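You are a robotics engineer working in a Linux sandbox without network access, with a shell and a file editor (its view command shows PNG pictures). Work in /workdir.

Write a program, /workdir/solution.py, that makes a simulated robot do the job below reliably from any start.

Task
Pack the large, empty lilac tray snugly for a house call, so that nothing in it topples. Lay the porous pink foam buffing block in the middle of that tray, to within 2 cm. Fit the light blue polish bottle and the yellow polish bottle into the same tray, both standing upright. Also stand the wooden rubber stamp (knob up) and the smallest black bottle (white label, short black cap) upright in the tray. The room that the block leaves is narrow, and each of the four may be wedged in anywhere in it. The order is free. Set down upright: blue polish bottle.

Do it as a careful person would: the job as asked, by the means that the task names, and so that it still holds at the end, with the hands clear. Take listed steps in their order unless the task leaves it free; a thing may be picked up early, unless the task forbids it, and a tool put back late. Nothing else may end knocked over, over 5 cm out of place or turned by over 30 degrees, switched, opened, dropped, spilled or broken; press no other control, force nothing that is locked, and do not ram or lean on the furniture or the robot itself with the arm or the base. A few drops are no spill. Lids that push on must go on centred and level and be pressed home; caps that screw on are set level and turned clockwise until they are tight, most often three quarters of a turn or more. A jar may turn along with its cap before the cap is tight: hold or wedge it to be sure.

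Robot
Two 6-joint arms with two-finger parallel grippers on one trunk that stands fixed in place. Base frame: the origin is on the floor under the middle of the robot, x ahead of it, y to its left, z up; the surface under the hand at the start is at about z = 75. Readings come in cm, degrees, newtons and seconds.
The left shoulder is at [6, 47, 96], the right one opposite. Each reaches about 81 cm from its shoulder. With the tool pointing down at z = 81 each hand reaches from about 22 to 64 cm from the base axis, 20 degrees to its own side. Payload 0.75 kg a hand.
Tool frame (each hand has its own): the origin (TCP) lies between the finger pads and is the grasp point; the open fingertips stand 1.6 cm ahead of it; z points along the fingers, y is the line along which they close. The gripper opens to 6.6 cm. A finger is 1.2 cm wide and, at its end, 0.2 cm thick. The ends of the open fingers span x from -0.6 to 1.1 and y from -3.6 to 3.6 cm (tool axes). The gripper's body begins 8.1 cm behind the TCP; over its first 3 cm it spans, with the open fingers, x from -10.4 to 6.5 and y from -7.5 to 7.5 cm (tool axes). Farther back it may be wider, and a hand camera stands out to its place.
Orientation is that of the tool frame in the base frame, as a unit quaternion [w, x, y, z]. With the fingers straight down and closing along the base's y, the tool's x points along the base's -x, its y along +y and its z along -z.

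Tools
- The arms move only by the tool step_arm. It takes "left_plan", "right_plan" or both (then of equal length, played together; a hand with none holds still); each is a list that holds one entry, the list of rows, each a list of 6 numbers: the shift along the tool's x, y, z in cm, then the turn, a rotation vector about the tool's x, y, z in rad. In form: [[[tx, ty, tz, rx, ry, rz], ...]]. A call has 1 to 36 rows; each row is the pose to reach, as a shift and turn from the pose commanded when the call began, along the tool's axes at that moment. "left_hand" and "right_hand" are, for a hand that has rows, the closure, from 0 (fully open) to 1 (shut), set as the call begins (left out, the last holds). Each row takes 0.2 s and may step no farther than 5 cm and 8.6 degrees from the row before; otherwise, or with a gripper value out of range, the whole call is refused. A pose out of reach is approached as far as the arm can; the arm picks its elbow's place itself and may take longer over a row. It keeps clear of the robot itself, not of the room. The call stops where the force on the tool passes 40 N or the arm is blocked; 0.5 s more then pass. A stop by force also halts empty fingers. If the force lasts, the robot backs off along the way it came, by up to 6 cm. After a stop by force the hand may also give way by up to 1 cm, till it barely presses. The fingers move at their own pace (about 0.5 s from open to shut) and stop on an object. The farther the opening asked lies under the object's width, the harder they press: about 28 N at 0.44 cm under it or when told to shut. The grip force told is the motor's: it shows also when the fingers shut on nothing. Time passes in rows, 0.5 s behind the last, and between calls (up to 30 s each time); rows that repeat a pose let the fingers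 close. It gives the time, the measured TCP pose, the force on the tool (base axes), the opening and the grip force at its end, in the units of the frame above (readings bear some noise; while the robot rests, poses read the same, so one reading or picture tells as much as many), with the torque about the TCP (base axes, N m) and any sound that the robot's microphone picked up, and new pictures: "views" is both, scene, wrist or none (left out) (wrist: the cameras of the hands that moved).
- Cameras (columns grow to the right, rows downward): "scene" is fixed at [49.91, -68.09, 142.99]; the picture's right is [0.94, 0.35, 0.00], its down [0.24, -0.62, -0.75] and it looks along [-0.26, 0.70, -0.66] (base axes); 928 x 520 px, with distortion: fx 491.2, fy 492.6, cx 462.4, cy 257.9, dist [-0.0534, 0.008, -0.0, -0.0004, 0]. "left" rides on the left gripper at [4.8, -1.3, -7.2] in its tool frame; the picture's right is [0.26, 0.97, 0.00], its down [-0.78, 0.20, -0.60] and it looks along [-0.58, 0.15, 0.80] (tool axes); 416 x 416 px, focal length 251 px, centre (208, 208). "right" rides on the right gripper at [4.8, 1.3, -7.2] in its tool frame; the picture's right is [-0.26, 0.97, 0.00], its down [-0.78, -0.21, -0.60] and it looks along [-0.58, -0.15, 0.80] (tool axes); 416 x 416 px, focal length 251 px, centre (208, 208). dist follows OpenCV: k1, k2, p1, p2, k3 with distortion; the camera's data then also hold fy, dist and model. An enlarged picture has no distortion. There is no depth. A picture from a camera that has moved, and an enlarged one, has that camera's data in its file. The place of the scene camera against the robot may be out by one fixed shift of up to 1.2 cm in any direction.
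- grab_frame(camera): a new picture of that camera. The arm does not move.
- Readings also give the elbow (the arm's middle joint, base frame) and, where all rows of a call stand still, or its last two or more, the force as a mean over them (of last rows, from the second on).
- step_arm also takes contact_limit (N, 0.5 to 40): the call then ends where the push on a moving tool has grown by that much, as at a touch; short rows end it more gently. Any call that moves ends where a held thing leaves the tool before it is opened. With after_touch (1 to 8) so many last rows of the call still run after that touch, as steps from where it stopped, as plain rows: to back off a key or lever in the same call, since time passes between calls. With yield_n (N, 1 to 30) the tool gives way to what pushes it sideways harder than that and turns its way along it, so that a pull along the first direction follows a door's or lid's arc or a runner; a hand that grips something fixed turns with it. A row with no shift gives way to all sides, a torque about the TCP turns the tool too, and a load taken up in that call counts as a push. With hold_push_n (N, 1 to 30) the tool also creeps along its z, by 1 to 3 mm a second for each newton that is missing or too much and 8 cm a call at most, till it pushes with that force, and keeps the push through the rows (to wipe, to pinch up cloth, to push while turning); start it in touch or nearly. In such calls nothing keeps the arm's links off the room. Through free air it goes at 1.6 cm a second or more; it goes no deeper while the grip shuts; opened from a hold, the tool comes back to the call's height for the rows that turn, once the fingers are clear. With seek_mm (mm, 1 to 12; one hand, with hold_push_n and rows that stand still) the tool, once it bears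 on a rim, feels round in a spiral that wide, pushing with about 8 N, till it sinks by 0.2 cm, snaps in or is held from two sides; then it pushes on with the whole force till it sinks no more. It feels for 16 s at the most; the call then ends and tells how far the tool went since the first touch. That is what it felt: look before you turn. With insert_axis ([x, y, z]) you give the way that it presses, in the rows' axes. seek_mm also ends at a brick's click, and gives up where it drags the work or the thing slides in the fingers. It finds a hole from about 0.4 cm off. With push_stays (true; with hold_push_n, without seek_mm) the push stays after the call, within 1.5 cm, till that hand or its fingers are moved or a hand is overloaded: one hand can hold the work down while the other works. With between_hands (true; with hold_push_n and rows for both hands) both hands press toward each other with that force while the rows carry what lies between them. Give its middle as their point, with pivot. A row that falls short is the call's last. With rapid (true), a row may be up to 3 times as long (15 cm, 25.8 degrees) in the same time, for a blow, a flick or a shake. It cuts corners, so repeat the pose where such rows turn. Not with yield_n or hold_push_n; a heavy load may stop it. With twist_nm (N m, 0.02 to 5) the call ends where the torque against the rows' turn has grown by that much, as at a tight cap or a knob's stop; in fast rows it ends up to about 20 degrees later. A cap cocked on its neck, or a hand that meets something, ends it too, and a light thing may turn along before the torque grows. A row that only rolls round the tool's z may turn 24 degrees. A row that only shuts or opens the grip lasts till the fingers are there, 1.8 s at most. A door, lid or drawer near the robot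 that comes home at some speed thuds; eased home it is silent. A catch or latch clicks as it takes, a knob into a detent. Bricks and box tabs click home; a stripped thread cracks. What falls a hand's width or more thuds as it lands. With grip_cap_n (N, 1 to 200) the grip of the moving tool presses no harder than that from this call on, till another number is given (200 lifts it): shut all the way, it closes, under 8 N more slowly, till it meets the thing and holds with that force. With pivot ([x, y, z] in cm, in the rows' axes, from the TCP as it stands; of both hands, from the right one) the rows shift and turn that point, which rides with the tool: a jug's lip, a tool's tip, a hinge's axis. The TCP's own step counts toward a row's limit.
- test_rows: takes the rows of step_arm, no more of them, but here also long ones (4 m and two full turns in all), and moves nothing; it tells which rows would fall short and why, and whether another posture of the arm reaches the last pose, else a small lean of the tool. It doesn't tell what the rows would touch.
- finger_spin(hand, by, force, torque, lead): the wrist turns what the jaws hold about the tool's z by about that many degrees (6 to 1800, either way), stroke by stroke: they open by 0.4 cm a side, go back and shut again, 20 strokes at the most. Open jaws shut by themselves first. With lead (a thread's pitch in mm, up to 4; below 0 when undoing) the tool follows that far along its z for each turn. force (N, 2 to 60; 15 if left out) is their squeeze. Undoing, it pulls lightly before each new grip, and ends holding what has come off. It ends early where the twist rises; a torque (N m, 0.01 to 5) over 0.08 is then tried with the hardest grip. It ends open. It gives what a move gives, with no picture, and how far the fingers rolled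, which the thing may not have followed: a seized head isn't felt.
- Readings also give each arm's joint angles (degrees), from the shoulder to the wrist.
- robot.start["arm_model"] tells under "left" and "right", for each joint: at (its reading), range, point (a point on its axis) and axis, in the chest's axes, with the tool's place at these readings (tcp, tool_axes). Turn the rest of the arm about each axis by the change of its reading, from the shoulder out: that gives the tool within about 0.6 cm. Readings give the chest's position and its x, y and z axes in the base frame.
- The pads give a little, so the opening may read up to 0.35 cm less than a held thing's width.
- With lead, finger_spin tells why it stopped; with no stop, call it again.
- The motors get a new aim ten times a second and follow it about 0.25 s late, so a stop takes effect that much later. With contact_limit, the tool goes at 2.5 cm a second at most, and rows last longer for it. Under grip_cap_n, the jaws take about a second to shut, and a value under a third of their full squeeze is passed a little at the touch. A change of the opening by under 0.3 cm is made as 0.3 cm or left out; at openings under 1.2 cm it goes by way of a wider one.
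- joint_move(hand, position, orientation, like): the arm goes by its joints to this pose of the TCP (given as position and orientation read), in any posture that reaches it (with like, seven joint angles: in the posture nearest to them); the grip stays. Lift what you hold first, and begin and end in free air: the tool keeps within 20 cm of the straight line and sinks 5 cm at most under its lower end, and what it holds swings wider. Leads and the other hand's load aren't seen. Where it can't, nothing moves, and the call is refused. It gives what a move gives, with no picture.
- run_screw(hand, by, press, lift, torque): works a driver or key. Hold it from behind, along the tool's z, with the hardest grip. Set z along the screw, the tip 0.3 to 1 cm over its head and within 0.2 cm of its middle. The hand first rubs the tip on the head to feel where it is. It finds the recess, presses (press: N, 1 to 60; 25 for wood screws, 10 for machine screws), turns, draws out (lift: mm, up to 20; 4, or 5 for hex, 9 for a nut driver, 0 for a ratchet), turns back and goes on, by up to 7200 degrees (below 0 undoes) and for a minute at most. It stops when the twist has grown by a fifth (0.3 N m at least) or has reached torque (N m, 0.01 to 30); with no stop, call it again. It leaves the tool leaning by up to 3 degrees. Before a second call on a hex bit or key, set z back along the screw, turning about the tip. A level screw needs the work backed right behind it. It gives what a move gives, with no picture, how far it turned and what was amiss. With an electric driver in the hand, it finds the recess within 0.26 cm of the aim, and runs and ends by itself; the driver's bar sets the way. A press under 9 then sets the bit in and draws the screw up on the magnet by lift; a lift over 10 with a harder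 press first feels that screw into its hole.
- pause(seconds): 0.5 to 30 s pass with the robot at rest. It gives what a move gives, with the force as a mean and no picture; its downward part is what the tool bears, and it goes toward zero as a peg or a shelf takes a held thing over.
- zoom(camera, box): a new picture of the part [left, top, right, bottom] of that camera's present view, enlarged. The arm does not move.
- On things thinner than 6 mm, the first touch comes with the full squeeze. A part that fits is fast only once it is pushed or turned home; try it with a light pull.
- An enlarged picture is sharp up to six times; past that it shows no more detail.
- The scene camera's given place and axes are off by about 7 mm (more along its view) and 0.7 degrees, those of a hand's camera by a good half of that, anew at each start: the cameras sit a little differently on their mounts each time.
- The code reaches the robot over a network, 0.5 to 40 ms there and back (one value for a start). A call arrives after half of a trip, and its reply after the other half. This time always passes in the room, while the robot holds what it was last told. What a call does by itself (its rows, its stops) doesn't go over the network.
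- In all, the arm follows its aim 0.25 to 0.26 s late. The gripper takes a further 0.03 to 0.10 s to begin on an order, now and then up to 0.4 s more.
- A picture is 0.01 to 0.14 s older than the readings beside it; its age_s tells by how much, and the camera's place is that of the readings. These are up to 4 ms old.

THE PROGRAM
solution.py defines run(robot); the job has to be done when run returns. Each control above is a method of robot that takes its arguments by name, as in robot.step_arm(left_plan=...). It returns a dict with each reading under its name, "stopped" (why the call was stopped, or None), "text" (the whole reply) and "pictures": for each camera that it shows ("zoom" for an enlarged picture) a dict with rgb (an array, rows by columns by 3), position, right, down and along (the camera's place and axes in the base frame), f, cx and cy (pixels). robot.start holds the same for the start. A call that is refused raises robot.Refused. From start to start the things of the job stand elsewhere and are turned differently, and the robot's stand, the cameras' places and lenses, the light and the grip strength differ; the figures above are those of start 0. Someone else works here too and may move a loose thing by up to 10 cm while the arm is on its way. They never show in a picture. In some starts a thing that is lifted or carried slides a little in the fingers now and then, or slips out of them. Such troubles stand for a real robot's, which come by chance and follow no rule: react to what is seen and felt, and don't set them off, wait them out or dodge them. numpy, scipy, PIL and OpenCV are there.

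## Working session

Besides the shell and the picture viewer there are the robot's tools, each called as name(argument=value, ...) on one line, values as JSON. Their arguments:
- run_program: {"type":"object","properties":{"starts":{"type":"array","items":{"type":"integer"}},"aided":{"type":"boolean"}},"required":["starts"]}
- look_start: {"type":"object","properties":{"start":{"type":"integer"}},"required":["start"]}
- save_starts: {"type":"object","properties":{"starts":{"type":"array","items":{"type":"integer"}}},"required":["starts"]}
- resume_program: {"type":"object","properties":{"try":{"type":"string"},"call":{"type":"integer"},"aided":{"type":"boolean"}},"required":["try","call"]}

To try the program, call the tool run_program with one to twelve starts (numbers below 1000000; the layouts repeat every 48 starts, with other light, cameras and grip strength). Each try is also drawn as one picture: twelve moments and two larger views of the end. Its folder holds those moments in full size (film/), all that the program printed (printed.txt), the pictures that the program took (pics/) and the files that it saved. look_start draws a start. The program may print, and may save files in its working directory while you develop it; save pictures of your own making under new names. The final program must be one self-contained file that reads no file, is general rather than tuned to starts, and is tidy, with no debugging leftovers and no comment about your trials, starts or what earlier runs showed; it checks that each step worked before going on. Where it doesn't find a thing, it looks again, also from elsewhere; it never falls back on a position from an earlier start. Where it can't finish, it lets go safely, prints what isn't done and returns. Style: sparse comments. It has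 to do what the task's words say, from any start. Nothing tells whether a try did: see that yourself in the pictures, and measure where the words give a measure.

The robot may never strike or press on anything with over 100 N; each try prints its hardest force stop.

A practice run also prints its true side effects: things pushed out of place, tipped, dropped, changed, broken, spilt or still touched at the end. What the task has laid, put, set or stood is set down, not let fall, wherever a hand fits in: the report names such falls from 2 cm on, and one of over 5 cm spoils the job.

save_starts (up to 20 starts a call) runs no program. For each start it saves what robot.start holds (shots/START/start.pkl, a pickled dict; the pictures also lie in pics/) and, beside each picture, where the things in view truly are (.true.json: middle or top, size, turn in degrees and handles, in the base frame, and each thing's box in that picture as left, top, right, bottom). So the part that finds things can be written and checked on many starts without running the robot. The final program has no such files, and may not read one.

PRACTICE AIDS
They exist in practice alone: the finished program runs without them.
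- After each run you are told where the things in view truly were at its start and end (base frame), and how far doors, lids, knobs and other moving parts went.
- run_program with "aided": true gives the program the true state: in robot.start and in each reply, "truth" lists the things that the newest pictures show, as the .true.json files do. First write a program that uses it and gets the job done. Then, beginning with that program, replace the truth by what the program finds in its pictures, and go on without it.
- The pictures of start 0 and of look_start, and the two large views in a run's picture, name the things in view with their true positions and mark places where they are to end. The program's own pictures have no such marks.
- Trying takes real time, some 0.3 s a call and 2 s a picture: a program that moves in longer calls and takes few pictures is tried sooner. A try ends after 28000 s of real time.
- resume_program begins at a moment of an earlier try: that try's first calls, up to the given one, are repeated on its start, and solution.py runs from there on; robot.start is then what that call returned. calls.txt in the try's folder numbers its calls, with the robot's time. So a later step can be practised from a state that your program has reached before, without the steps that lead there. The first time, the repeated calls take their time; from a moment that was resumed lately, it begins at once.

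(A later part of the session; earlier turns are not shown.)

```bash
cd /workdir; cat src/c_job.py
```

```text
# ---------------------------------------------------------------- room in the tray

# Places (x, y, yaw) in the tray for the block, two polish bottles, the stamp and the black bottle.
LAYOUT = np.array([[.21, -.83, -.151], [.03, 2.34, 0], [3.34, 1.84, 0], [-3.03, 2.64, 0], [-3.84, -2.84, 0]])
SIGNS = np.array([[1, 1], [1, -1], [-1, -1], [-1, 1]])


def spin(yaw):
    return np.array([[np.cos(yaw), -np.sin(yaw)], [np.sin(yaw), np.cos(yaw)]])


def corners(thing, place):
    return place[:2] + (SIGNS * thing.half) @ spin(place[2]).T


def distances(points, thing, place):
    out = abs((points - place[:2]) @ spin(place[2])) - thing.half
    return norm(np.maximum(out, 0), axis=1) + np.minimum(out.max(1), 0) - thing.radius


def gaps(free, fixed):
    """The gaps from each free thing to the walls and to every other thing."""
    found, others = [], dict(fixed)
    for a, here in free.items():
        found += list((INNER - abs(corners(a, here))).min(0) - a.radius)
        found += [min(distances(corners(a, here), b, there).min() - a.radius,
                      distances(corners(b, there), a, here).min() - b.radius) for b, there in others.items()]
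        others[a] = here
    return np.array(found)


def arrange(free, fixed):
    """Shift the places that are still free so that the narrowest gap is as wide as can be."""
    first = np.array(list(free.values()))

    def tightness(x):
        places = dict(zip(free, first + x.reshape(-1, 3) * [1, 1, .25]))
        astray = sum(max(0, norm(p[:2]) - 1.1) ** 2 for thing, p in places.items() if thing.half[0] > 3)
        return .05 * np.logaddexp.reduce(-gaps(places, fixed) / .05) + .01 * x @ x + astray

    x = minimize(tightness, np.zeros(first.size), method="L-BFGS-B", options=dict(maxiter=30)).x
    return dict(zip(free, first + x.reshape(-1, 3) * [1, 1, .25]))


# ---------------------------------------------------------------- the job

CARRY = 9.5
HOVER = TABLE + 12.5
ATTEMPTS = 8
RIMS = np.r_[box(np.linspace(-5, 5, 11), (-4.5, 4.5), (1.8,)), box((-5.5, 5.5), np.linspace(-4, 4, 11), (1.8,))]
# Heights of the load's foot on the way into the tray, each with the error that is allowed there.
DESCENT = ((CARRY - FLOOR, .45), (4.5, .22), (3, .17), (1.8, .17), (.5, .25))


def hover(T):
    return raised(T, max(6.5, HOVER - T[2, 3]))


def backed(arm, T, height=None):
    """The tool drawn up and back, so that its camera still sees the same place, but not over the deck."""
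    height = (hover(T) - T)[2, 3] if height is None else height
    back = np.clip((T[:3, 0] * (0 if arm.load else 2.5) - T[:3, 2] * 1.1 * height) * [1, 1, 0], -6, 6)
    back[0] = max(back[0], min(0, DECK.points[:, 0].max() - (T @ arm.mount)[0, 3]))
    poses = [frame(back * share) @ raised(T, height) for share in (1, .6, .3, 0)]
    return next((P for P in poses if arm.strain(P) < 9 and arm.solve(P) is not None), poses[-1])


def turns(thing, T):
    """The turns about its own axis that leave the thing the same; if it is toppled, the one with its y level."""
    angles = np.arange(0, 6.28, thing.period or np.pi / 12)
    if lean_of(T) > .3:
        angles = [np.arctan2(-T[2, 1], -T[2, 0])]
    return [flat(0, 0, 0, a) for a in angles]


def grasps(thing):
    """Tool poses in the thing's frame, each with a cost."""
    if thing.toppled:
        above = max(.3, 1.6 - max(thing.radius, thing.half[0]))
        return [(frame((-above, 0, thing.grip), pointing(0, tilt) @ turn(UP * roll)), roll / 2)
                for tilt in np.radians([56, 63, 72, 90, 110]) for roll in (0, np.pi)]
    headings = np.arange(6) * np.pi / 12 if thing.shape is STAMP else [0]
    return [(frame(UP * thing.grip, pointing(heading, tilt)) @ frame((-.2, 0, 0)), 4 * tilt ** 2)
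            for tilt in np.radians([0, 12, 22, 32]) for heading in headings]


def surface(thing, T):
    """Points all over a thing."""
    if thing.shape is TRAY:
        return apply(T, RIMS)
    return apply(T, np.concatenate([np.r_[p[::3], (p[::3] + p[::-3]) / 2] for p in thing.shape.parts]))


def clearance(hand, T, points, furniture):
    """About how far the hand at T stays from the points and the table, and its body from the furniture."""
    def distance(shape, points):
        return min((points @ planes[:, :3].T + planes[:, 3]).max(1).min() for planes in shape.planes)

    body = apply(T, hand.points[hand.points[:, 2] < 0])
    return min(distance(hand, apply(inv(T), points)), distance(furniture, body),
               apply(T, hand.points)[:, 2].min() - TABLE + .7, body[:, 2].min() - TABLE)


class Job:
    def __init__(self, robot):
        self.robot = robot
        self.tray, *self.items = make_things()
        self.block = self.items[0]
        self.arms = [Arm(robot, side) for side in ("left", "right")]
        self.overview = View(robot.start["pictures"]["scene"])
        self.slots, self.packed = {}, {}
        self.ground = self.furniture = None

    def others(self, thing):
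        return {other: other.pose for other in (self.tray, *self.items) if other is not thing and other.pose is not None}

    def in_tray(self, place):
        return self.tray.pose @ flat(place[0], place[1], FLOOR, place[2])

    def place_of(self, T):
        T = inv(self.tray.pose) @ T
        return np.array([T[0, 3], T[1, 3], yaw_of(T)])

    def over_tray(self, T):
        return self.tray.pose is not None and (abs(self.place_of(T)[:2]) < INNER).all()

    def set_pose(self, thing, T):
        thing.pose = T
        for other, place in self.packed.items():
            other.pose = self.in_tray(place)

    # ---- seeing

    def in_the_way(self, thing, arm=None):
        """The solids that may hide the thing."""
        solids = DECK.planes + (arm.solids() if arm else [])
        for other, T in self.others(thing).items():
            if thing is not self.tray or other in self.packed or arm and other is arm.load or not self.over_tray(T):
                solids += (WALLS if other is self.tray else other.shape).solids(T, .08)
        return solids

    def shows(self, arm, view, thing):
        return len(outline(view, thing.shape, thing.pose, self.in_the_way(thing, arm))[0]) >= 35

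    def sight(self, arm, view, thing, spread):
        """Fit a resting thing near its known place. As it rests level, it also shows how the hand leans."""
        guess, tcp, solids = thing.pose, arm.pose[:3, 3], self.in_the_way(thing, arm)
        pivot = apply(guess, UP * thing.height / 2) if thing.toppled else np.r_[guess[:2, 3], tcp[2]]

        def attempt(shift, lean):
            yaw = .15 if thing.toppled else min(.25, .15 * shift) if thing.period else .005
            return fit(view, thing.closeup, guess, [shift, shift, min(shift, .7), lean, lean, yaw], solids, pivot,
                       int(6 + 10 * shift), thing.good + .08)

        T, match = attempt(spread, DOUBT if thing.toppled else arm.doubt)
        if match < thing.good:
            wider = attempt(spread + .6, 1.3 * DOUBT)
            T, match = wider if wider[1] > match + .1 else (T, match)
        if match < thing.good - .2 or spread >= 1 and colour_match(view, thing, T, solids) < .06:
            arm.doubt = DOUBT
            return False
        if not thing.toppled:
            fix = about(tcp, righting(T[:3, 2]))
            fix[2, 3] += TABLE + FLOOR * (thing is not self.tray and self.over_tray(T)) - (fix @ T)[2, 3]
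            arm.correct(fix @ arm.pose)
            arm.doubt = max(.012, arm.doubt * (1 if match < thing.good else .3 if thing is self.tray else .6))
            view.pose, T = fix @ view.pose, fix @ T
        self.set_pose(thing, T)
        return True

    def search(self, view, thing, around=None, arm=None):
        """Search a picture for the thing, standing or else lying; gives its pose and a score."""
        places = grid(WORK_X, WORK_Y, 5, TABLE)
        if around is not None:
            places = grid((-10, 10), (-10, 10), 5, TABLE) + around * [1, 1, 0]
        unlikely = [T[:3, 3] for other, T in self.others(thing).items() if self.tray not in (other, thing)] + thing.missed_at
        solids, slack = (self.in_the_way(thing, arm), max(.02, arm.doubt)) if arm else (DECK.planes, .01)
        T, score = detect(view, thing, places, False, solids, unlikely, slack)
        T = T if T is None else flat(T[0, 3], T[1, 3], TABLE, yaw_of(T))
        if score < .7 and thing.height > 3 and thing.attempts:
            return max((T, score), detect(view, thing, places, True, solids, unlikely, slack), key=lambda found: found[1])
        return T, score

    def seek(self, arm, view, thing):
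        """Find a thing at or around its known place in a hand's picture."""
        if self.sight(arm, view, thing, 1.3):
            return True
        T, score = self.search(view, thing, thing.pose[:3, 3], arm)
        if score > .5:
            self.set_pose(thing, T)
        return score > .5 and self.sight(arm, view, thing, 1.0)

    def lookout(self, point, distance, swing=0.0):
        """Take a hand's picture of a point on the table; gives the arm and the view."""
        options = []
        for arm in self.arms:
            heading = arm.bearing(frame(point, pointing(0)))[1] + swing
            for tilt in (0, .2, .4, .6):
                T = frame([*point[:2], TABLE], pointing(heading, tilt)) @ frame((2, 0, -distance))
                if arm.solve(T) is not None and arm.sees(T, np.array([point - [2, 0, 0]]), DECK.planes)[0]:
                    options.append((arm.strain(T) + 3 * tilt ** 2 + 99 * bool(self.other(arm).load), arm, T))
        if not options:
            return None, None
        _, arm, T = min(options, key=lambda option: option[0])
        self.park(self.other(arm))
        arm.move(raised(T, max(0, TABLE + CARRY + arm.held[2, 3] - T[2, 3])) if arm.load else T, 3)
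        return arm, arm.view()

    def pictures_of(self, thing):
        """Ever wider looks for a thing: over its last place, by the scene camera, then all over the table."""
        last = None if thing.pose is None else thing.pose[:3, 3]
        if last is not None:
            yield *self.lookout(last, 21), last
        for arm in self.arms:
            self.park(arm)
        yield None, View(self.robot.grab_frame(camera="scene")["pictures"]["scene"], self.overview.pose), None
        for swing in () if last is None else (1.4, -1.4):
            yield *self.lookout(last, 21, swing), last
        for point in grid((26, 42), (-40, 32), 16, TABLE)[[0, 1, 2, 3, 4, 9, 8, 7, 6, 5]]:
            yield *self.lookout(point, 21), point

    def find(self, thing):
        best = (None, .35)
        for arm, view, around in self.pictures_of(thing):
            if view:
                best = max(best, self.search(view, thing, around, arm), key=lambda found: found[1])
            if best[1] > .5:
                break
        if best[0] is None:
            thing.attempts += ATTEMPTS // 2
            thing.missed_at.clear()
            raise Trouble(f"the {thing.name} is not to be seen")
        self.set_pose(thing, best[0])

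    def sight_load(self, arm, view):
        """Measure how the load sits in the fingers."""
        thing, tool = arm.load, arm.pose
        if arm.width < .5 * thing.width:
            raise Trouble(f"the {thing.name} is not in the fingers")
        shape = block_face(arm.width + .08) if thing is self.block else thing.shape
        own = copy(view)
        own.pose = arm.mount
        solids = [planes @ tool for planes in self.in_the_way(thing, arm)]
        sigma = [.12, .08, .3, .012, .04, .04 if thing.period else .003]
        T, match = fit(own, shape, arm.held, sigma, solids, np.zeros(3), 4, thing.good)
        if match < thing.good - .06:
            wider = fit(own, shape, arm.held, np.multiply(sigma, [3, 2, 2, 2, 4, 3]), solids, np.zeros(3), 20)
            T, match = wider if wider[1] > match + .04 else (T, match)
        if match > .45:
            arm.held = T
        thing.pose = tool @ arm.held
        return match > .45

    def sight_packed(self, arm, view, spread=.15):
        """Measure where the packed things stand; gives those that are seen to stand on the tray's floor."""
        seen = set()
        for thing in [thing for thing in self.packed if self.shows(arm, view, thing)]:
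            sigma = [spread, spread, .02, .003, .003, .3 * spread if thing.period else .003]
            T, match = fit(view, thing.closeup, thing.pose, sigma, self.in_the_way(thing, arm), None, int(25 * spread), thing.good)
            if match > .55:
                change = self.place_of(T) - self.packed[thing]
                self.packed[thing] = self.packed[thing] + np.r_[change[:2], wrap(change[2])] * (.6 if spread < .2 else .9)
                thing.pose = self.in_tray(self.packed[thing])
                seen.add(thing)
        return seen

    def look_at_tray(self, swing=0.0):
        for _ in range(3):
            if self.tray.pose is not None:
                arm, view = self.lookout(self.tray.pose[:3, 3], 15.5, swing)
                if view and self.seek(arm, view, self.tray):
                    return arm, view
                swing = 0
            self.find(self.tray)
        raise Trouble("the tray is not to be seen from above")

    def inspect(self):
        """Look into the tray from several sides; what is not seen well placed there has to be packed again."""
        unseen = set(self.packed)
        for swing in (0, 1.2, -1.2, 2.2):
            arm, view = self.look_at_tray(swing)
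            unseen -= self.sight_packed(arm, view, .3 if swing == 0 else .6)
            if not unseen:
                break
        for thing, place in list(self.packed.items()):
            if thing in unseen or gaps({thing: place}, {}).min() < -.4 or thing is self.block and norm(place[:2]) > 1.8:
                del self.packed[thing]

    # ---- planning

    def obstacles(self, others):
        brink = box(DECK.points[-1:, 0], np.arange(*WORK_Y), DECK.points[-1:, 2])
        return (np.concatenate([brink] + [surface(other, T) for other, T in others.items()]),
                sum((other.shape.solids(T, .3) for other, T in others.items() if other.height > 3), DECK.planes))

    def opening(self, thing):
        return thing.width + (1.2 if self.over_tray(thing.pose) else 2.2)

    def best_turn(self, arm, thing, T, grasp, opening, obstacles):
        """The cheapest of the equal ways to hold the thing at T: its cost and the turn."""
        points, solids = obstacles
        jaws, found = fingers(opening), []
        hand = Shape(jaws.parts + PALM)
        along = np.linspace(-1, 1, 5)[:, None]
        middle = apply(T, UP * thing.height / 2 + along * ([4, 0, 0] if thing is self.block else UP * .3 * thing.height))
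        rims = apply(self.tray.pose, RIMS)
        for same in turns(thing, T):
            tool = T @ same @ grasp
            cost = max(arm.strain(tool), arm.strain(raised(tool, CARRY)))
            if cost > 60:
                continue
            room = clearance(hand, tool, points, self.furniture)
< truncated lines 315-334 >
...rn(arm, thing, T, grasp, opening, obstacles)
                cost, ends = cost + extra, [same, *ends]
            if cost < best[0]:
                best = (cost, arm, grasp, *ends)
        return best

    def survey(self):
        """The table is taken to be clear between the job's things, and cluttered well beyond them."""
        places = np.r_[[T[:3, 3] for T in self.others(None).values()], apply(self.tray.pose, box((-3, 3), (-2, 2), (0,)))]
        self.ground = ConvexHull(places[:, :2]).equations
        self.furniture = Shape(DECK.parts + [box((places[:, 0].max() + 8, 99), (-99, 99), (0, TABLE + 4.5))])

    def choose_layout(self):
        """Of the layout's mirror images, take the one that is easiest to fill."""
        options = []
        for sx, sy in SIGNS:
            slots = dict(zip(self.items, LAYOUT * [sx, sy, sx * sy]))
            others, cost = {self.tray: self.tray.pose}, 0
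            for thing, place in slots.items():
                cost += min(100, self.transfer(thing, None, self.in_tray(place), others)[0])
                others[thing] = self.in_tray(place)
            options.append((cost, slots))
        self.slots = min(options, key=lambda option: option[0])[1]

    def rearrange(self):
        """Share out the room that is left; gives the narrowest gap."""
        free = arrange({thing: place for thing, place in self.slots.items() if thing not in self.packed}, self.packed)
        self.slots.update(free)
        return gaps(free, self.packed).min()

    def make_room(self):
        """If the rest no longer fits, the thing that is most in the way has to be set again."""
        if self.rearrange() < .1 and self.packed:
            waiting = {thing: place for thing, place in self.slots.items() if thing not in self.packed}

            def room_without(thing):
                fixed = {other: place for other, place in self.packed.items() if other is not thing}
                return gaps(arrange({**waiting, thing: self.slots[thing]}, fixed), fixed).min() - .1 * (thing is self.block)

            culprit = max(self.packed, key=room_without)
            if room_without(culprit) > .15 and culprit.attempts < ATTEMPTS - 2:
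                del self.packed[culprit]
                self.rearrange()

    def first_to_move(self, thing):
        """The thing itself, or a loose neighbour that leaves the hand no room to take it."""
        def cost(without):
            others = {other: T for other, T in self.others(thing).items() if other is not without}
            return min(99, self.transfer(thing, thing.pose, None, others)[0])

        near = [other for other in self.waiting() if other is not thing and other.pose is not None
                and thing.pose is not None and norm((other.pose - thing.pose)[:3, 3]) < 10]
        return min([thing, *near], key=lambda other: cost(other) + 5 * (other is not thing)) if near else thing

    def free_spots(self, thing):
        """Bare places between where things stood, and so surely on the table.

        They are in reach of both arms or, for a thing that only has to make way, off to the side.
        """
        bare = self.overview.likeness((0, 0, 0), (.08, .1, .45))
        points = self.obstacles(self.others(thing))[0]
        patch = grid((-3, 3), (-3, 3), 1, 0) * (1 + thing.half[0] / 6)
        earlier = [other.pose[:3, 3] for other in self.items[:self.items.index(thing)]
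                   if other in self.waiting() and other.pose is not None]
        spots = []
        for p in grid(WORK_X, WORK_Y, 1.5, TABLE):
            outside = (self.ground @ np.r_[p[:2], 1]).max()
            room = norm(points[:, :2] - p[:2], axis=1).min() - max(1.5, .8 * thing.half[0])
            if outside < .5 and room > 1.5:
                if earlier:
                    awkward = max(0, 16 - abs(p[1]), 11 - norm(earlier - p, axis=1).min())
                else:
                    awkward = max(0, *(norm(p[:2] - arm.shoulder[:2]) - 54 for arm in self.arms))
                spots.append((max(0, 4.5 - room) ** 2 / 2 + awkward ** 2 / 16 + max(0, outside + 2) ** 2 / 3
                              + 2 * (1 - lookup(bare, self.overview.pixels(p + patch)).mean()), p))
        chosen = []
        for cost, p in sorted(spots, key=lambda spot: spot[0]):
            if len(chosen) < 4 and all(norm(p - other) > 2.5 for _, other in chosen):
                chosen.append((cost, p))
        return [(cost, flat(*p, yaw)) for cost, p in chosen for yaw in ((0, .8, 1.6, 2.4) if thing is self.block else (0,))]

    def plan(self, thing, here, ways=None, direct=True):
        """Straight into the tray if that can be done well, else to a spot where it is gripped anew.

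        A toppled thing is first stood up there, or laid so that it can be stood up.
        """
        others, slot = self.others(thing), self.in_tray(self.slots[thing])
        best, spot = self.transfer(thing, here, slot, others, ways), None
        early = thing is not self.block and self.block in self.waiting()
        least = best[0] + 100 * (early or thing.toppled or not direct)
        spots = self.free_spots(thing) if least > 3 else []
        steps = [(1 + thing.attempts + .5 * unease, T, slot) for unease, T in spots]
        if thing.toppled and thing is not self.block:
            lying = attitudes(thing, True)[::3]
            steps += [(14 + thing.attempts + unease, T @ attitude, T) for unease, T in spots[:3] for attitude in lying]
        for cost, T, then in steps:
            if cost < least:
                first = self.transfer(thing, here, T, others, ways)
                cost += first[0] + (min(50, self.transfer(thing, T, then, others)[0]) if cost + first[0] < least else 0)
                if cost < least:
                    best, spot, least = first, T, cost
        if best[0] > 60:
            raise Trouble(f"there is no way to move the {thing.name}")
        return (*best[1:], spot)

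    # ---- handling

    def other(self, arm):
        return self.arms[arm is self.arms[0]]

    def rise(self, arm):
        height = TABLE + CARRY - arm.load.pose[2, 3] if arm.load else hover(arm.pose)[2, 3] - arm.pose[2, 3]
        if height > 1 and arm.pose[2, 3] < HOVER + 2:
            arm.move(raised(arm.pose, height), 1.2)

    def park(self, arm):
        if not arm.load and norm(arm.pose[:3, 3] - arm.rest[:3, 3]) > 4:
            arm.move(arm.rest, 3)

    def approach(self, thing):
        """Bring a hand over the thing and see it from there; gives the arm and the grasp."""
        for _ in range(5):
            if thing.pose is None:
                self.find(thing)
            arm, grasp, same, _, _ = self.plan(thing, thing.pose)
            thing.pose = thing.pose @ same
            before = self.others(None)
            self.park(self.other(arm))
            arm.move(backed(arm, thing.pose @ grasp), 3)
            view = arm.view()
            if not self.seek(arm, view, thing):
                thing.missed_at.append(thing.pose[:3, 3])
                self.find(thing)
                continue
            thing.missed_at.clear()
            for other, T in self.others(thing).items():
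                if other not in self.packed and norm((T - thing.pose)[:3, 3]) < 11 and self.shows(arm, view, other):
                    self.seek(arm, view, other)
            if all(norm((T - other.pose)[:3, 3]) < 1.6 and norm((T - other.pose)[:3, :3]) < .35 for other, T in before.items()):
                return arm, grasp
        raise Trouble(f"the {thing.name} is not to be seen from above")

    def pick(self, thing):
        arm, grasp = self.approach(thing)
        arm.jaws(self.opening(thing))
        arm.move(hover(thing.pose @ grasp))
        above = surface(thing, thing.pose)[:, 2].max() + 2.6 - (thing.pose @ grasp)[2, 3]
        for height, tolerance in ((above, .5), (0, .25)):
            for _ in range(3):
                arm.move(raised(thing.pose @ grasp, height), 1.2)
                if not self.sight(arm, arm.view(), thing, .4):
                    raise Trouble(f"the {thing.name} is no longer under the hand")
                miss = norm((arm.pose - raised(thing.pose @ grasp, height))[:3, 3] * [1, 1, .6])
                if miss < tolerance + .1:
                    break
            if miss > .9:
                raise Trouble(f"the hand does not get to the {thing.name}")
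        arm.load, arm.held = thing, inv(arm.pose) @ thing.pose
        arm.held[1, 3] *= .3
        arm.jaws(0, thing.force)
        self.sight_load(arm, arm.view())
        self.rise(arm)

    def lower(self, arm, goal, stages, press, watch):
        """Bring the load down in stages, looking and correcting at each, till it rests on the goal."""
        thing = arm.load
        for height, tolerance in stages:
            for _ in range(5):
                arm.move(raised(goal(), height) @ inv(arm.held), 1.2)
                watch(height)
                miss = (thing.pose - raised(goal(), height))[:3, 3]
                if miss[2] > .6 and height < 2:
                    raise Trouble(f"the {thing.name} has met something on its way down")
                if norm(miss * [1, 1, .3]) < tolerance and lean_of(inv(goal()) @ thing.pose) < .05:
                    break
        for depth in press * np.arange(1, 5):
            arm.move(raised(goal(), -depth) @ inv(arm.held), .5, touching=True)
            watch(0)
            if (thing.pose - goal())[2, 3] + depth > press / 2:
                break

    def release(self, arm):
        arm.load, thing = None, arm.load
        arm.jaws(max(arm.width, thing.width) + .9)
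        grasp = arm.pose
        self.rise(arm)
        arm.move(backed(arm, grasp))
        arm.jaws(OPEN)

    def set_aside(self, arm, goal):
        thing = arm.load

        def watch(height):
            view = arm.view()
            self.sight_load(arm, view)
            if height > 2 and self.shows(arm, view, self.tray):
                self.sight(arm, view, self.tray, .8)

        arm.move(raised(goal, CARRY) @ inv(arm.held))
        self.lower(arm, lambda: goal, ((4, .8), (1.5, .6)), .45, watch)
        self.release(arm)
        thing.pose = goal
        if not self.sight(arm, arm.view(), thing, .6):
            raise Trouble(f"the {thing.name} does not stand where it was set down")

    def set_in_tray(self, arm, same):
        thing, first = arm.load, self.tray.pose

        def goal():
            return self.in_tray(self.slots[thing]) @ same

        def watch(height):
            view = arm.view()
            self.sight_load(arm, view)
            if height == CARRY:
                seen = self.sight(arm, view, self.tray, .5) or self.seek(arm, view, self.tray)
            else:
                seen = not self.shows(arm, view, self.tray) or self.sight(arm, view, self.tray, .25)
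            if not seen or norm((self.tray.pose - first)[:3, 3]) > 3:
                raise Trouble("the tray is not where it was")
            if height > 2:
                self.sight_packed(arm, view)
                self.rearrange()

        arm.move(backed(arm, goal() @ inv(arm.held), CARRY))
        watch(CARRY)
        self.lower(arm, goal, DESCENT, .2, watch)
        if thing.pose[2, 3] > TABLE + FLOOR + .5:
            raise Trouble(f"the {thing.name} does not get down to the tray's floor")
        place = self.place_of(thing.pose)
        self.release(arm)
        self.packed[thing] = place
        view = arm.view()
        if not (self.sight(arm, view, self.tray, .4) and thing in self.sight_packed(arm, view, .25)):
            self.inspect()

    def deliver(self, arm):
        thing = arm.load
        seen = self.sight_load(arm, arm.view())
        direct = seen and abs(arm.held[2, 2]) > .75 and thing.attempts < ATTEMPTS
        _, _, _, same, spot = self.plan(thing, None, [(arm, inv(arm.held), 0)], direct)
        if spot is None:
            self.set_in_tray(arm, same)
        else:
            self.set_aside(arm, spot @ same)

    def recover(self):
        """Get the hands clear, and see what the tray holds now."""
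        for arm in self.arms:
            if arm.load and arm.width < .5 * arm.load.width:
                arm.load.pose = flat(*arm.load.pose[:2, 3], TABLE, yaw_of(arm.load.pose))
                arm.load = None
            self.rise(arm)
            if not arm.load:
                arm.jaws(OPEN)
        if self.packed:
            self.inspect()

    def prepare(self):
        for thing in (self.tray, *self.items):
            T, score = self.search(self.overview, thing)
            thing.pose = T if score > .35 else None
        for arm in self.arms:
            arm.calibrate()
        before = self.tray.pose
        self.look_at_tray()
        if before is not None and norm((self.tray.pose - before)[:3, 3]) < 4:
            shift = frame((self.tray.pose - before)[:3, 3])
            self.overview.pose = shift @ self.overview.pose
            for thing, T in self.others(self.tray).items():
                thing.pose = shift @ T
        self.survey()
        self.choose_layout()

    def waiting(self):
        return [thing for thing in self.items if thing not in self.packed and thing.attempts < ATTEMPTS]

    def advance(self):
        """Do the next step; gives False once nothing is left to do."""
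        holder = next((arm for arm in self.arms if arm.load), None)
        if holder:
            self.deliver(holder)
        elif not self.slots:
            self.prepare()
        elif self.waiting():
            self.make_room()
            thing = self.first_to_move(self.waiting()[0])
            thing.attempts += 1
            self.pick(thing)
        else:
            self.inspect()
            return bool(self.waiting())
        return True

    def finish(self):
        """Let go of what is still held, down on whatever is under it, and take the hands away."""
        for arm in self.arms:
            with suppress(Trouble):
                if arm.load:
                    arm.move(raised(arm.pose, TABLE - surface(arm.load, arm.load.pose)[:, 2].min()), .5, touching=True)
            with suppress(Trouble):
                if arm.load:
                    self.release(arm)
                self.rise(arm)
                self.park(arm)

    def run(self):
        troubles = []
        while len(troubles) < 16:
            try:
                if troubles and troubles[-1] and self.slots:
                    self.recover()
                    troubles[-1] = None
                if not self.advance():
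                    break
            except Trouble as trouble:
                print("Trying again:", trouble)
                troubles.append(trouble)
                for arm in self.arms:
                    if arm.load:
                        arm.load.attempts += 1
        self.finish()
        missing = [thing.name for thing in self.items if thing not in self.packed]
        print(f"Not packed: {', '.join(missing)}." if missing else "All five things are in the tray.")


def run(robot):
    Job(robot).run()
```

```bash
cd /workdir; sed -n 312,338p src/c_job.py; cat src/b_arm.py
```

```text
            if cost > 60:
                continue
            room = clearance(hand, tool, points, self.furniture)
            cost += 3 * max(0, 1 - room) ** 2 + 50 * max(0, .35 - room) + 3 * (1 - arm.sees(tool, middle, solids).mean())
            if self.over_tray(T):
                seen = arm.sees(tool, rims, solids + jaws.solids(tool)).reshape(2, -1).sum(1)
                cost += 2 * np.exp(-seen / 2.5).sum()
            found.append((cost, same))
        for cost, same in sorted(found, key=lambda f: f[0]):
            if all(arm.solve(raised(T @ same @ grasp, height)) is not None for height in (0, CARRY)):
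                return cost, same
        return np.inf, None

    def transfer(self, thing, here, there, others, ways=None):
        """The cheapest way to take a thing from one pose to another: cost, arm, grasp and the turns at both ends."""
        obstacles, best = self.obstacles(others), (np.inf, None, None, None, None)
        upright = copy(thing)
        upright.pose = there if here is None else here
        for arm, grasp, cost in ways or [(arm, *grasp) for grasp in grasps(upright) for arm in self.arms]:
            ends = []
            for T, opening in ((there, thing.width + .9), (here, self.opening(upright))):
                skip = T is None or cost > best[0]
                extra, same = (0, None) if skip else self.best_turn(arm, thing, T, grasp, opening, obstacles)
                cost, ends = cost + extra, [same, *ends]
            if cost < best[0]:
                best = (cost, arm, grasp, *ends)
        return best


# ---------------------------------------------------------------- arms

JOINTS = [0, 1, 3, 4, 5, 6]
OPEN = 6.6
DOUBT = .06
FRICTION = np.radians([.12, 1.13, .47, .15, .22, .2])


def pointing(heading, tilt=0.0):
    """The tool pointing down, then tilted toward the heading; its camera trails."""
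    return turn(UP * heading) @ turn([0, np.pi - tilt, 0])


def twist(T):
    return np.r_[T[:3, 3], turn_of(T[:3, :3])]


class Arm:
    """Moves to true tool poses: allows for joint friction and for the error of the readings."""

    def __init__(self, robot, side):
        self.robot, self.side = robot, side
        model = robot.start["arm_model"][side]
        chest = frame(robot.start["chest position"], np.array(robot.start["chest axes"]).T)
        self.zero, self.limits = np.radians(model["at"])[JOINTS], np.radians(model["range"])[JOINTS].T
        self.points = apply(chest, model["point"])[JOINTS]
        self.axes = np.array([chest[:3, :3] @ model["axis"][j] / norm(model["axis"][j]) for j in JOINTS])
        self.home = chest @ frame(model["tcp"], Rotation.from_matrix(np.transpose(model["tool_axes"])).as_matrix())
        self.shoulder, self.wrist = self.points[1], apply(inv(self.home), self.points[4])
        self.rest = frame(self.shoulder * [1, .85, 1] + [22, 0, 8], pointing(0))
        self.skew, self.shift, self.doubt = np.eye(3), np.zeros(3), DOUBT
        self.friction, self.sag = FRICTION, np.zeros(6)
        self.load = self.held = None
        self.read(robot.start)
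        self.aim = self.q
        self.mount = inv(self.pose) @ camera_pose(robot.start["pictures"][side])

    def forward(self, q):
        """Tool pose as read, and its Jacobian."""
        T, axes, points = np.eye(4), [], []
        for axis, point, angle in zip(self.axes, self.points, q - self.zero):
            axes.append(T[:3, :3] @ axis)
            points.append(apply(T, point))
            T = T @ about(point, turn(axis * angle))
        T = T @ self.home
        return T, np.r_[np.cross(axes, T[:3, 3] - points).T, np.transpose(axes)]

    def true(self, q):
        T = self.forward(q)[0]
        return frame(T[:3, 3] + self.shift, self.skew @ T[:3, :3])

    @property
    def pose(self):
        return self.true(self.q)

    def correct(self, T):
        """Take it that the tool is truly at T."""
        read = self.forward(self.q)[0]
        self.skew, self.shift = T[:3, :3] @ read[:3, :3].T, T[:3, 3] - read[:3, 3]
        if self.load:
            self.load.pose = T @ self.held

    def bearing(self, T):
        """Distance and direction of the wrist from the shoulder, and the tool's heading against that."""
        out = apply(T, self.wrist) - self.shoulder
        direction = np.arctan2(out[1], out[0])
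        return norm(out), direction, wrap(np.arctan2(-T[0, 1], T[1, 1]) - direction)

    def solve(self, T, q=None):
        """Joint angles for a tool pose, or None."""
        T = frame(T[:3, 3] - self.shift, self.skew.T @ T[:3, :3])
        if q is None:
            swing, roll = np.subtract(self.bearing(T)[1:], self.bearing(self.home)[1:])
            q = self.zero + self.axes[:, 2] * [swing, 0, 0, 0, 0, roll]
        for _ in range(25):
            F, J = self.forward(q)
            error = np.r_[T[:3, 3] - F[:3, 3], turn_of(T[:3, :3] @ F[:3, :3].T)]
            if abs(error).max() < 1e-3:
                return q if (q > self.limits[0] + .03).all() and (q < self.limits[1] - .03).all() else None
            step = np.linalg.lstsq(J, error, rcond=None)[0]
            q = q + step / max(1, abs(step).max() / .4)
        return None

    def strain(self, T):
        """A cost for working near the ends of the arm's range."""
        reach, _, roll = self.bearing(frame(T[:3, 3] - self.shift, self.skew.T @ T[:3, :3]))
        return (max(0, reach - 51) / 3.5) ** 2 + 100 * max(0, reach - 58.3) + .1 * roll ** 2 + 30 * max(0, abs(roll) - 2.6)

    def read(self, reply):
        q = np.radians(reply[self.side + "_joint angles"])[JOINTS]
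        T, J = self.forward(q)
        rounding = reply[self.side + "_position"] - T[:3, 3]
        self.q = q + J[:3].T @ np.linalg.solve(J[:3] @ J[:3].T + 300 * np.eye(3), rounding)
        self.width = reply[self.side + "_width"]

    def step(self, rows, **options):
        try:
            reply = self.robot.step_arm(**{self.side + "_plan": [np.array(rows).tolist()]}, **options)
        except self.robot.Refused as refusal:
            raise Trouble(f"a move of the {self.side} arm was refused: {refusal}")
        self.read(reply)
        if self.load:
            self.load.pose = self.pose @ self.held
        if reply["stopped"]:
            self.aim = self.q
            raise Trouble(f"the {self.side} arm was stopped: {reply['stopped']}")

    def move(self, T, pace=2.0, touching=False):
        """Go in a straight line, aiming each joint past its goal by what friction will hold back."""
        goal, begin, q, lag = self.solve(T), self.pose, self.q, self.aim - self.sag - self.q
        if goal is None:
            raise Trouble(f"the {self.side} arm cannot reach {T[:3, 3].round()}")
        travel, before = goal - q, lag
        self.doubt = min(DOUBT, self.doubt + .03 * abs(travel).max())
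        count = int(max(norm(T[:3, 3] - begin[:3, 3]) / pace, abs(travel).max() / .08)) + 2
        aims = [self.aim]
        for u in (1 - np.cos(np.pi * np.arange(1, count + 1) / count)) / 2:
            blend = self.q + u * travel
            ahead = self.solve(frame(begin[:3, 3] + u * (T - begin)[:3, 3], self.true(blend)[:3, :3]), blend)
            ahead = blend if ahead is None else ahead
            rate = (ahead - q) * count if count > 2 else travel
            way = np.sign(rate) * (abs(rate) > .001)
            q, lag = ahead, np.where(way, way * self.friction, lag)
            aim = q + lag + self.sag
            jump = twist(inv(self.forward(aims[-1])[0]) @ self.forward(aim)[0])
            aims += list(np.linspace(aims[-1], aim, int(max(norm(jump[:3]) / 4.5, norm(jump[3:]) / .135)) + 2)[1:])
        for k in range(1, len(aims), 30):
            back, part = inv(self.forward(self.aim)[0]), aims[k:k + 30]
            self.aim = part[-1]
            self.step([twist(back @ self.forward(a)[0]) for a in part + part[-1:]])
        if not touching:
            miss, short = (goal - self.q) * abs(way), abs(travel).max() < .25
            turned_back = short * (way * before < -.5 * self.friction) * (abs(travel) > .012)
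            self.friction = np.clip(self.friction + .15 * way * miss * turned_back, .6 * FRICTION, 1.6 * FRICTION)
            self.sag = np.clip(self.sag + miss * (.6 if short else 1), -.06, .06)

    def jaws(self, width, force=15):
        self.step(np.zeros((7 if width == 0 else 3, 6)), grip_cap_n=force,
                  **{self.side + "_hand": float(np.clip(1 - width / OPEN, 0, 1))})

    def view(self):
        return View(self.robot.grab_frame(camera=self.side)["pictures"][self.side], self.pose @ self.mount)

    def calibrate(self):
        """Find how the camera sits against the fingers, from two openings."""
        for width, spread in ((OPEN, .4), (3.0, .2)):
            self.jaws(width)
            view = self.view()
            view.pose = self.mount
            T, match = fit(view, finger_tips(self.width), np.eye(4), [spread] * 3 + [.005] * 3, tries=30, enough=.9)
            if match > .6:
                self.mount = inv(T) @ self.mount
        self.jaws(OPEN)

    def sees(self, T, points, solids):
        """Which points the camera would see with the tool at T."""
        camera = T @ self.mount
        local = apply(inv(camera), points)
        return (abs(local[:, :2]).max(1) < .8 * local[:, 2]) & ~hidden(points, camera[:3, 3], solids)

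    def solids(self):
        return fingers(self.width).solids(self.pose, .05)
```

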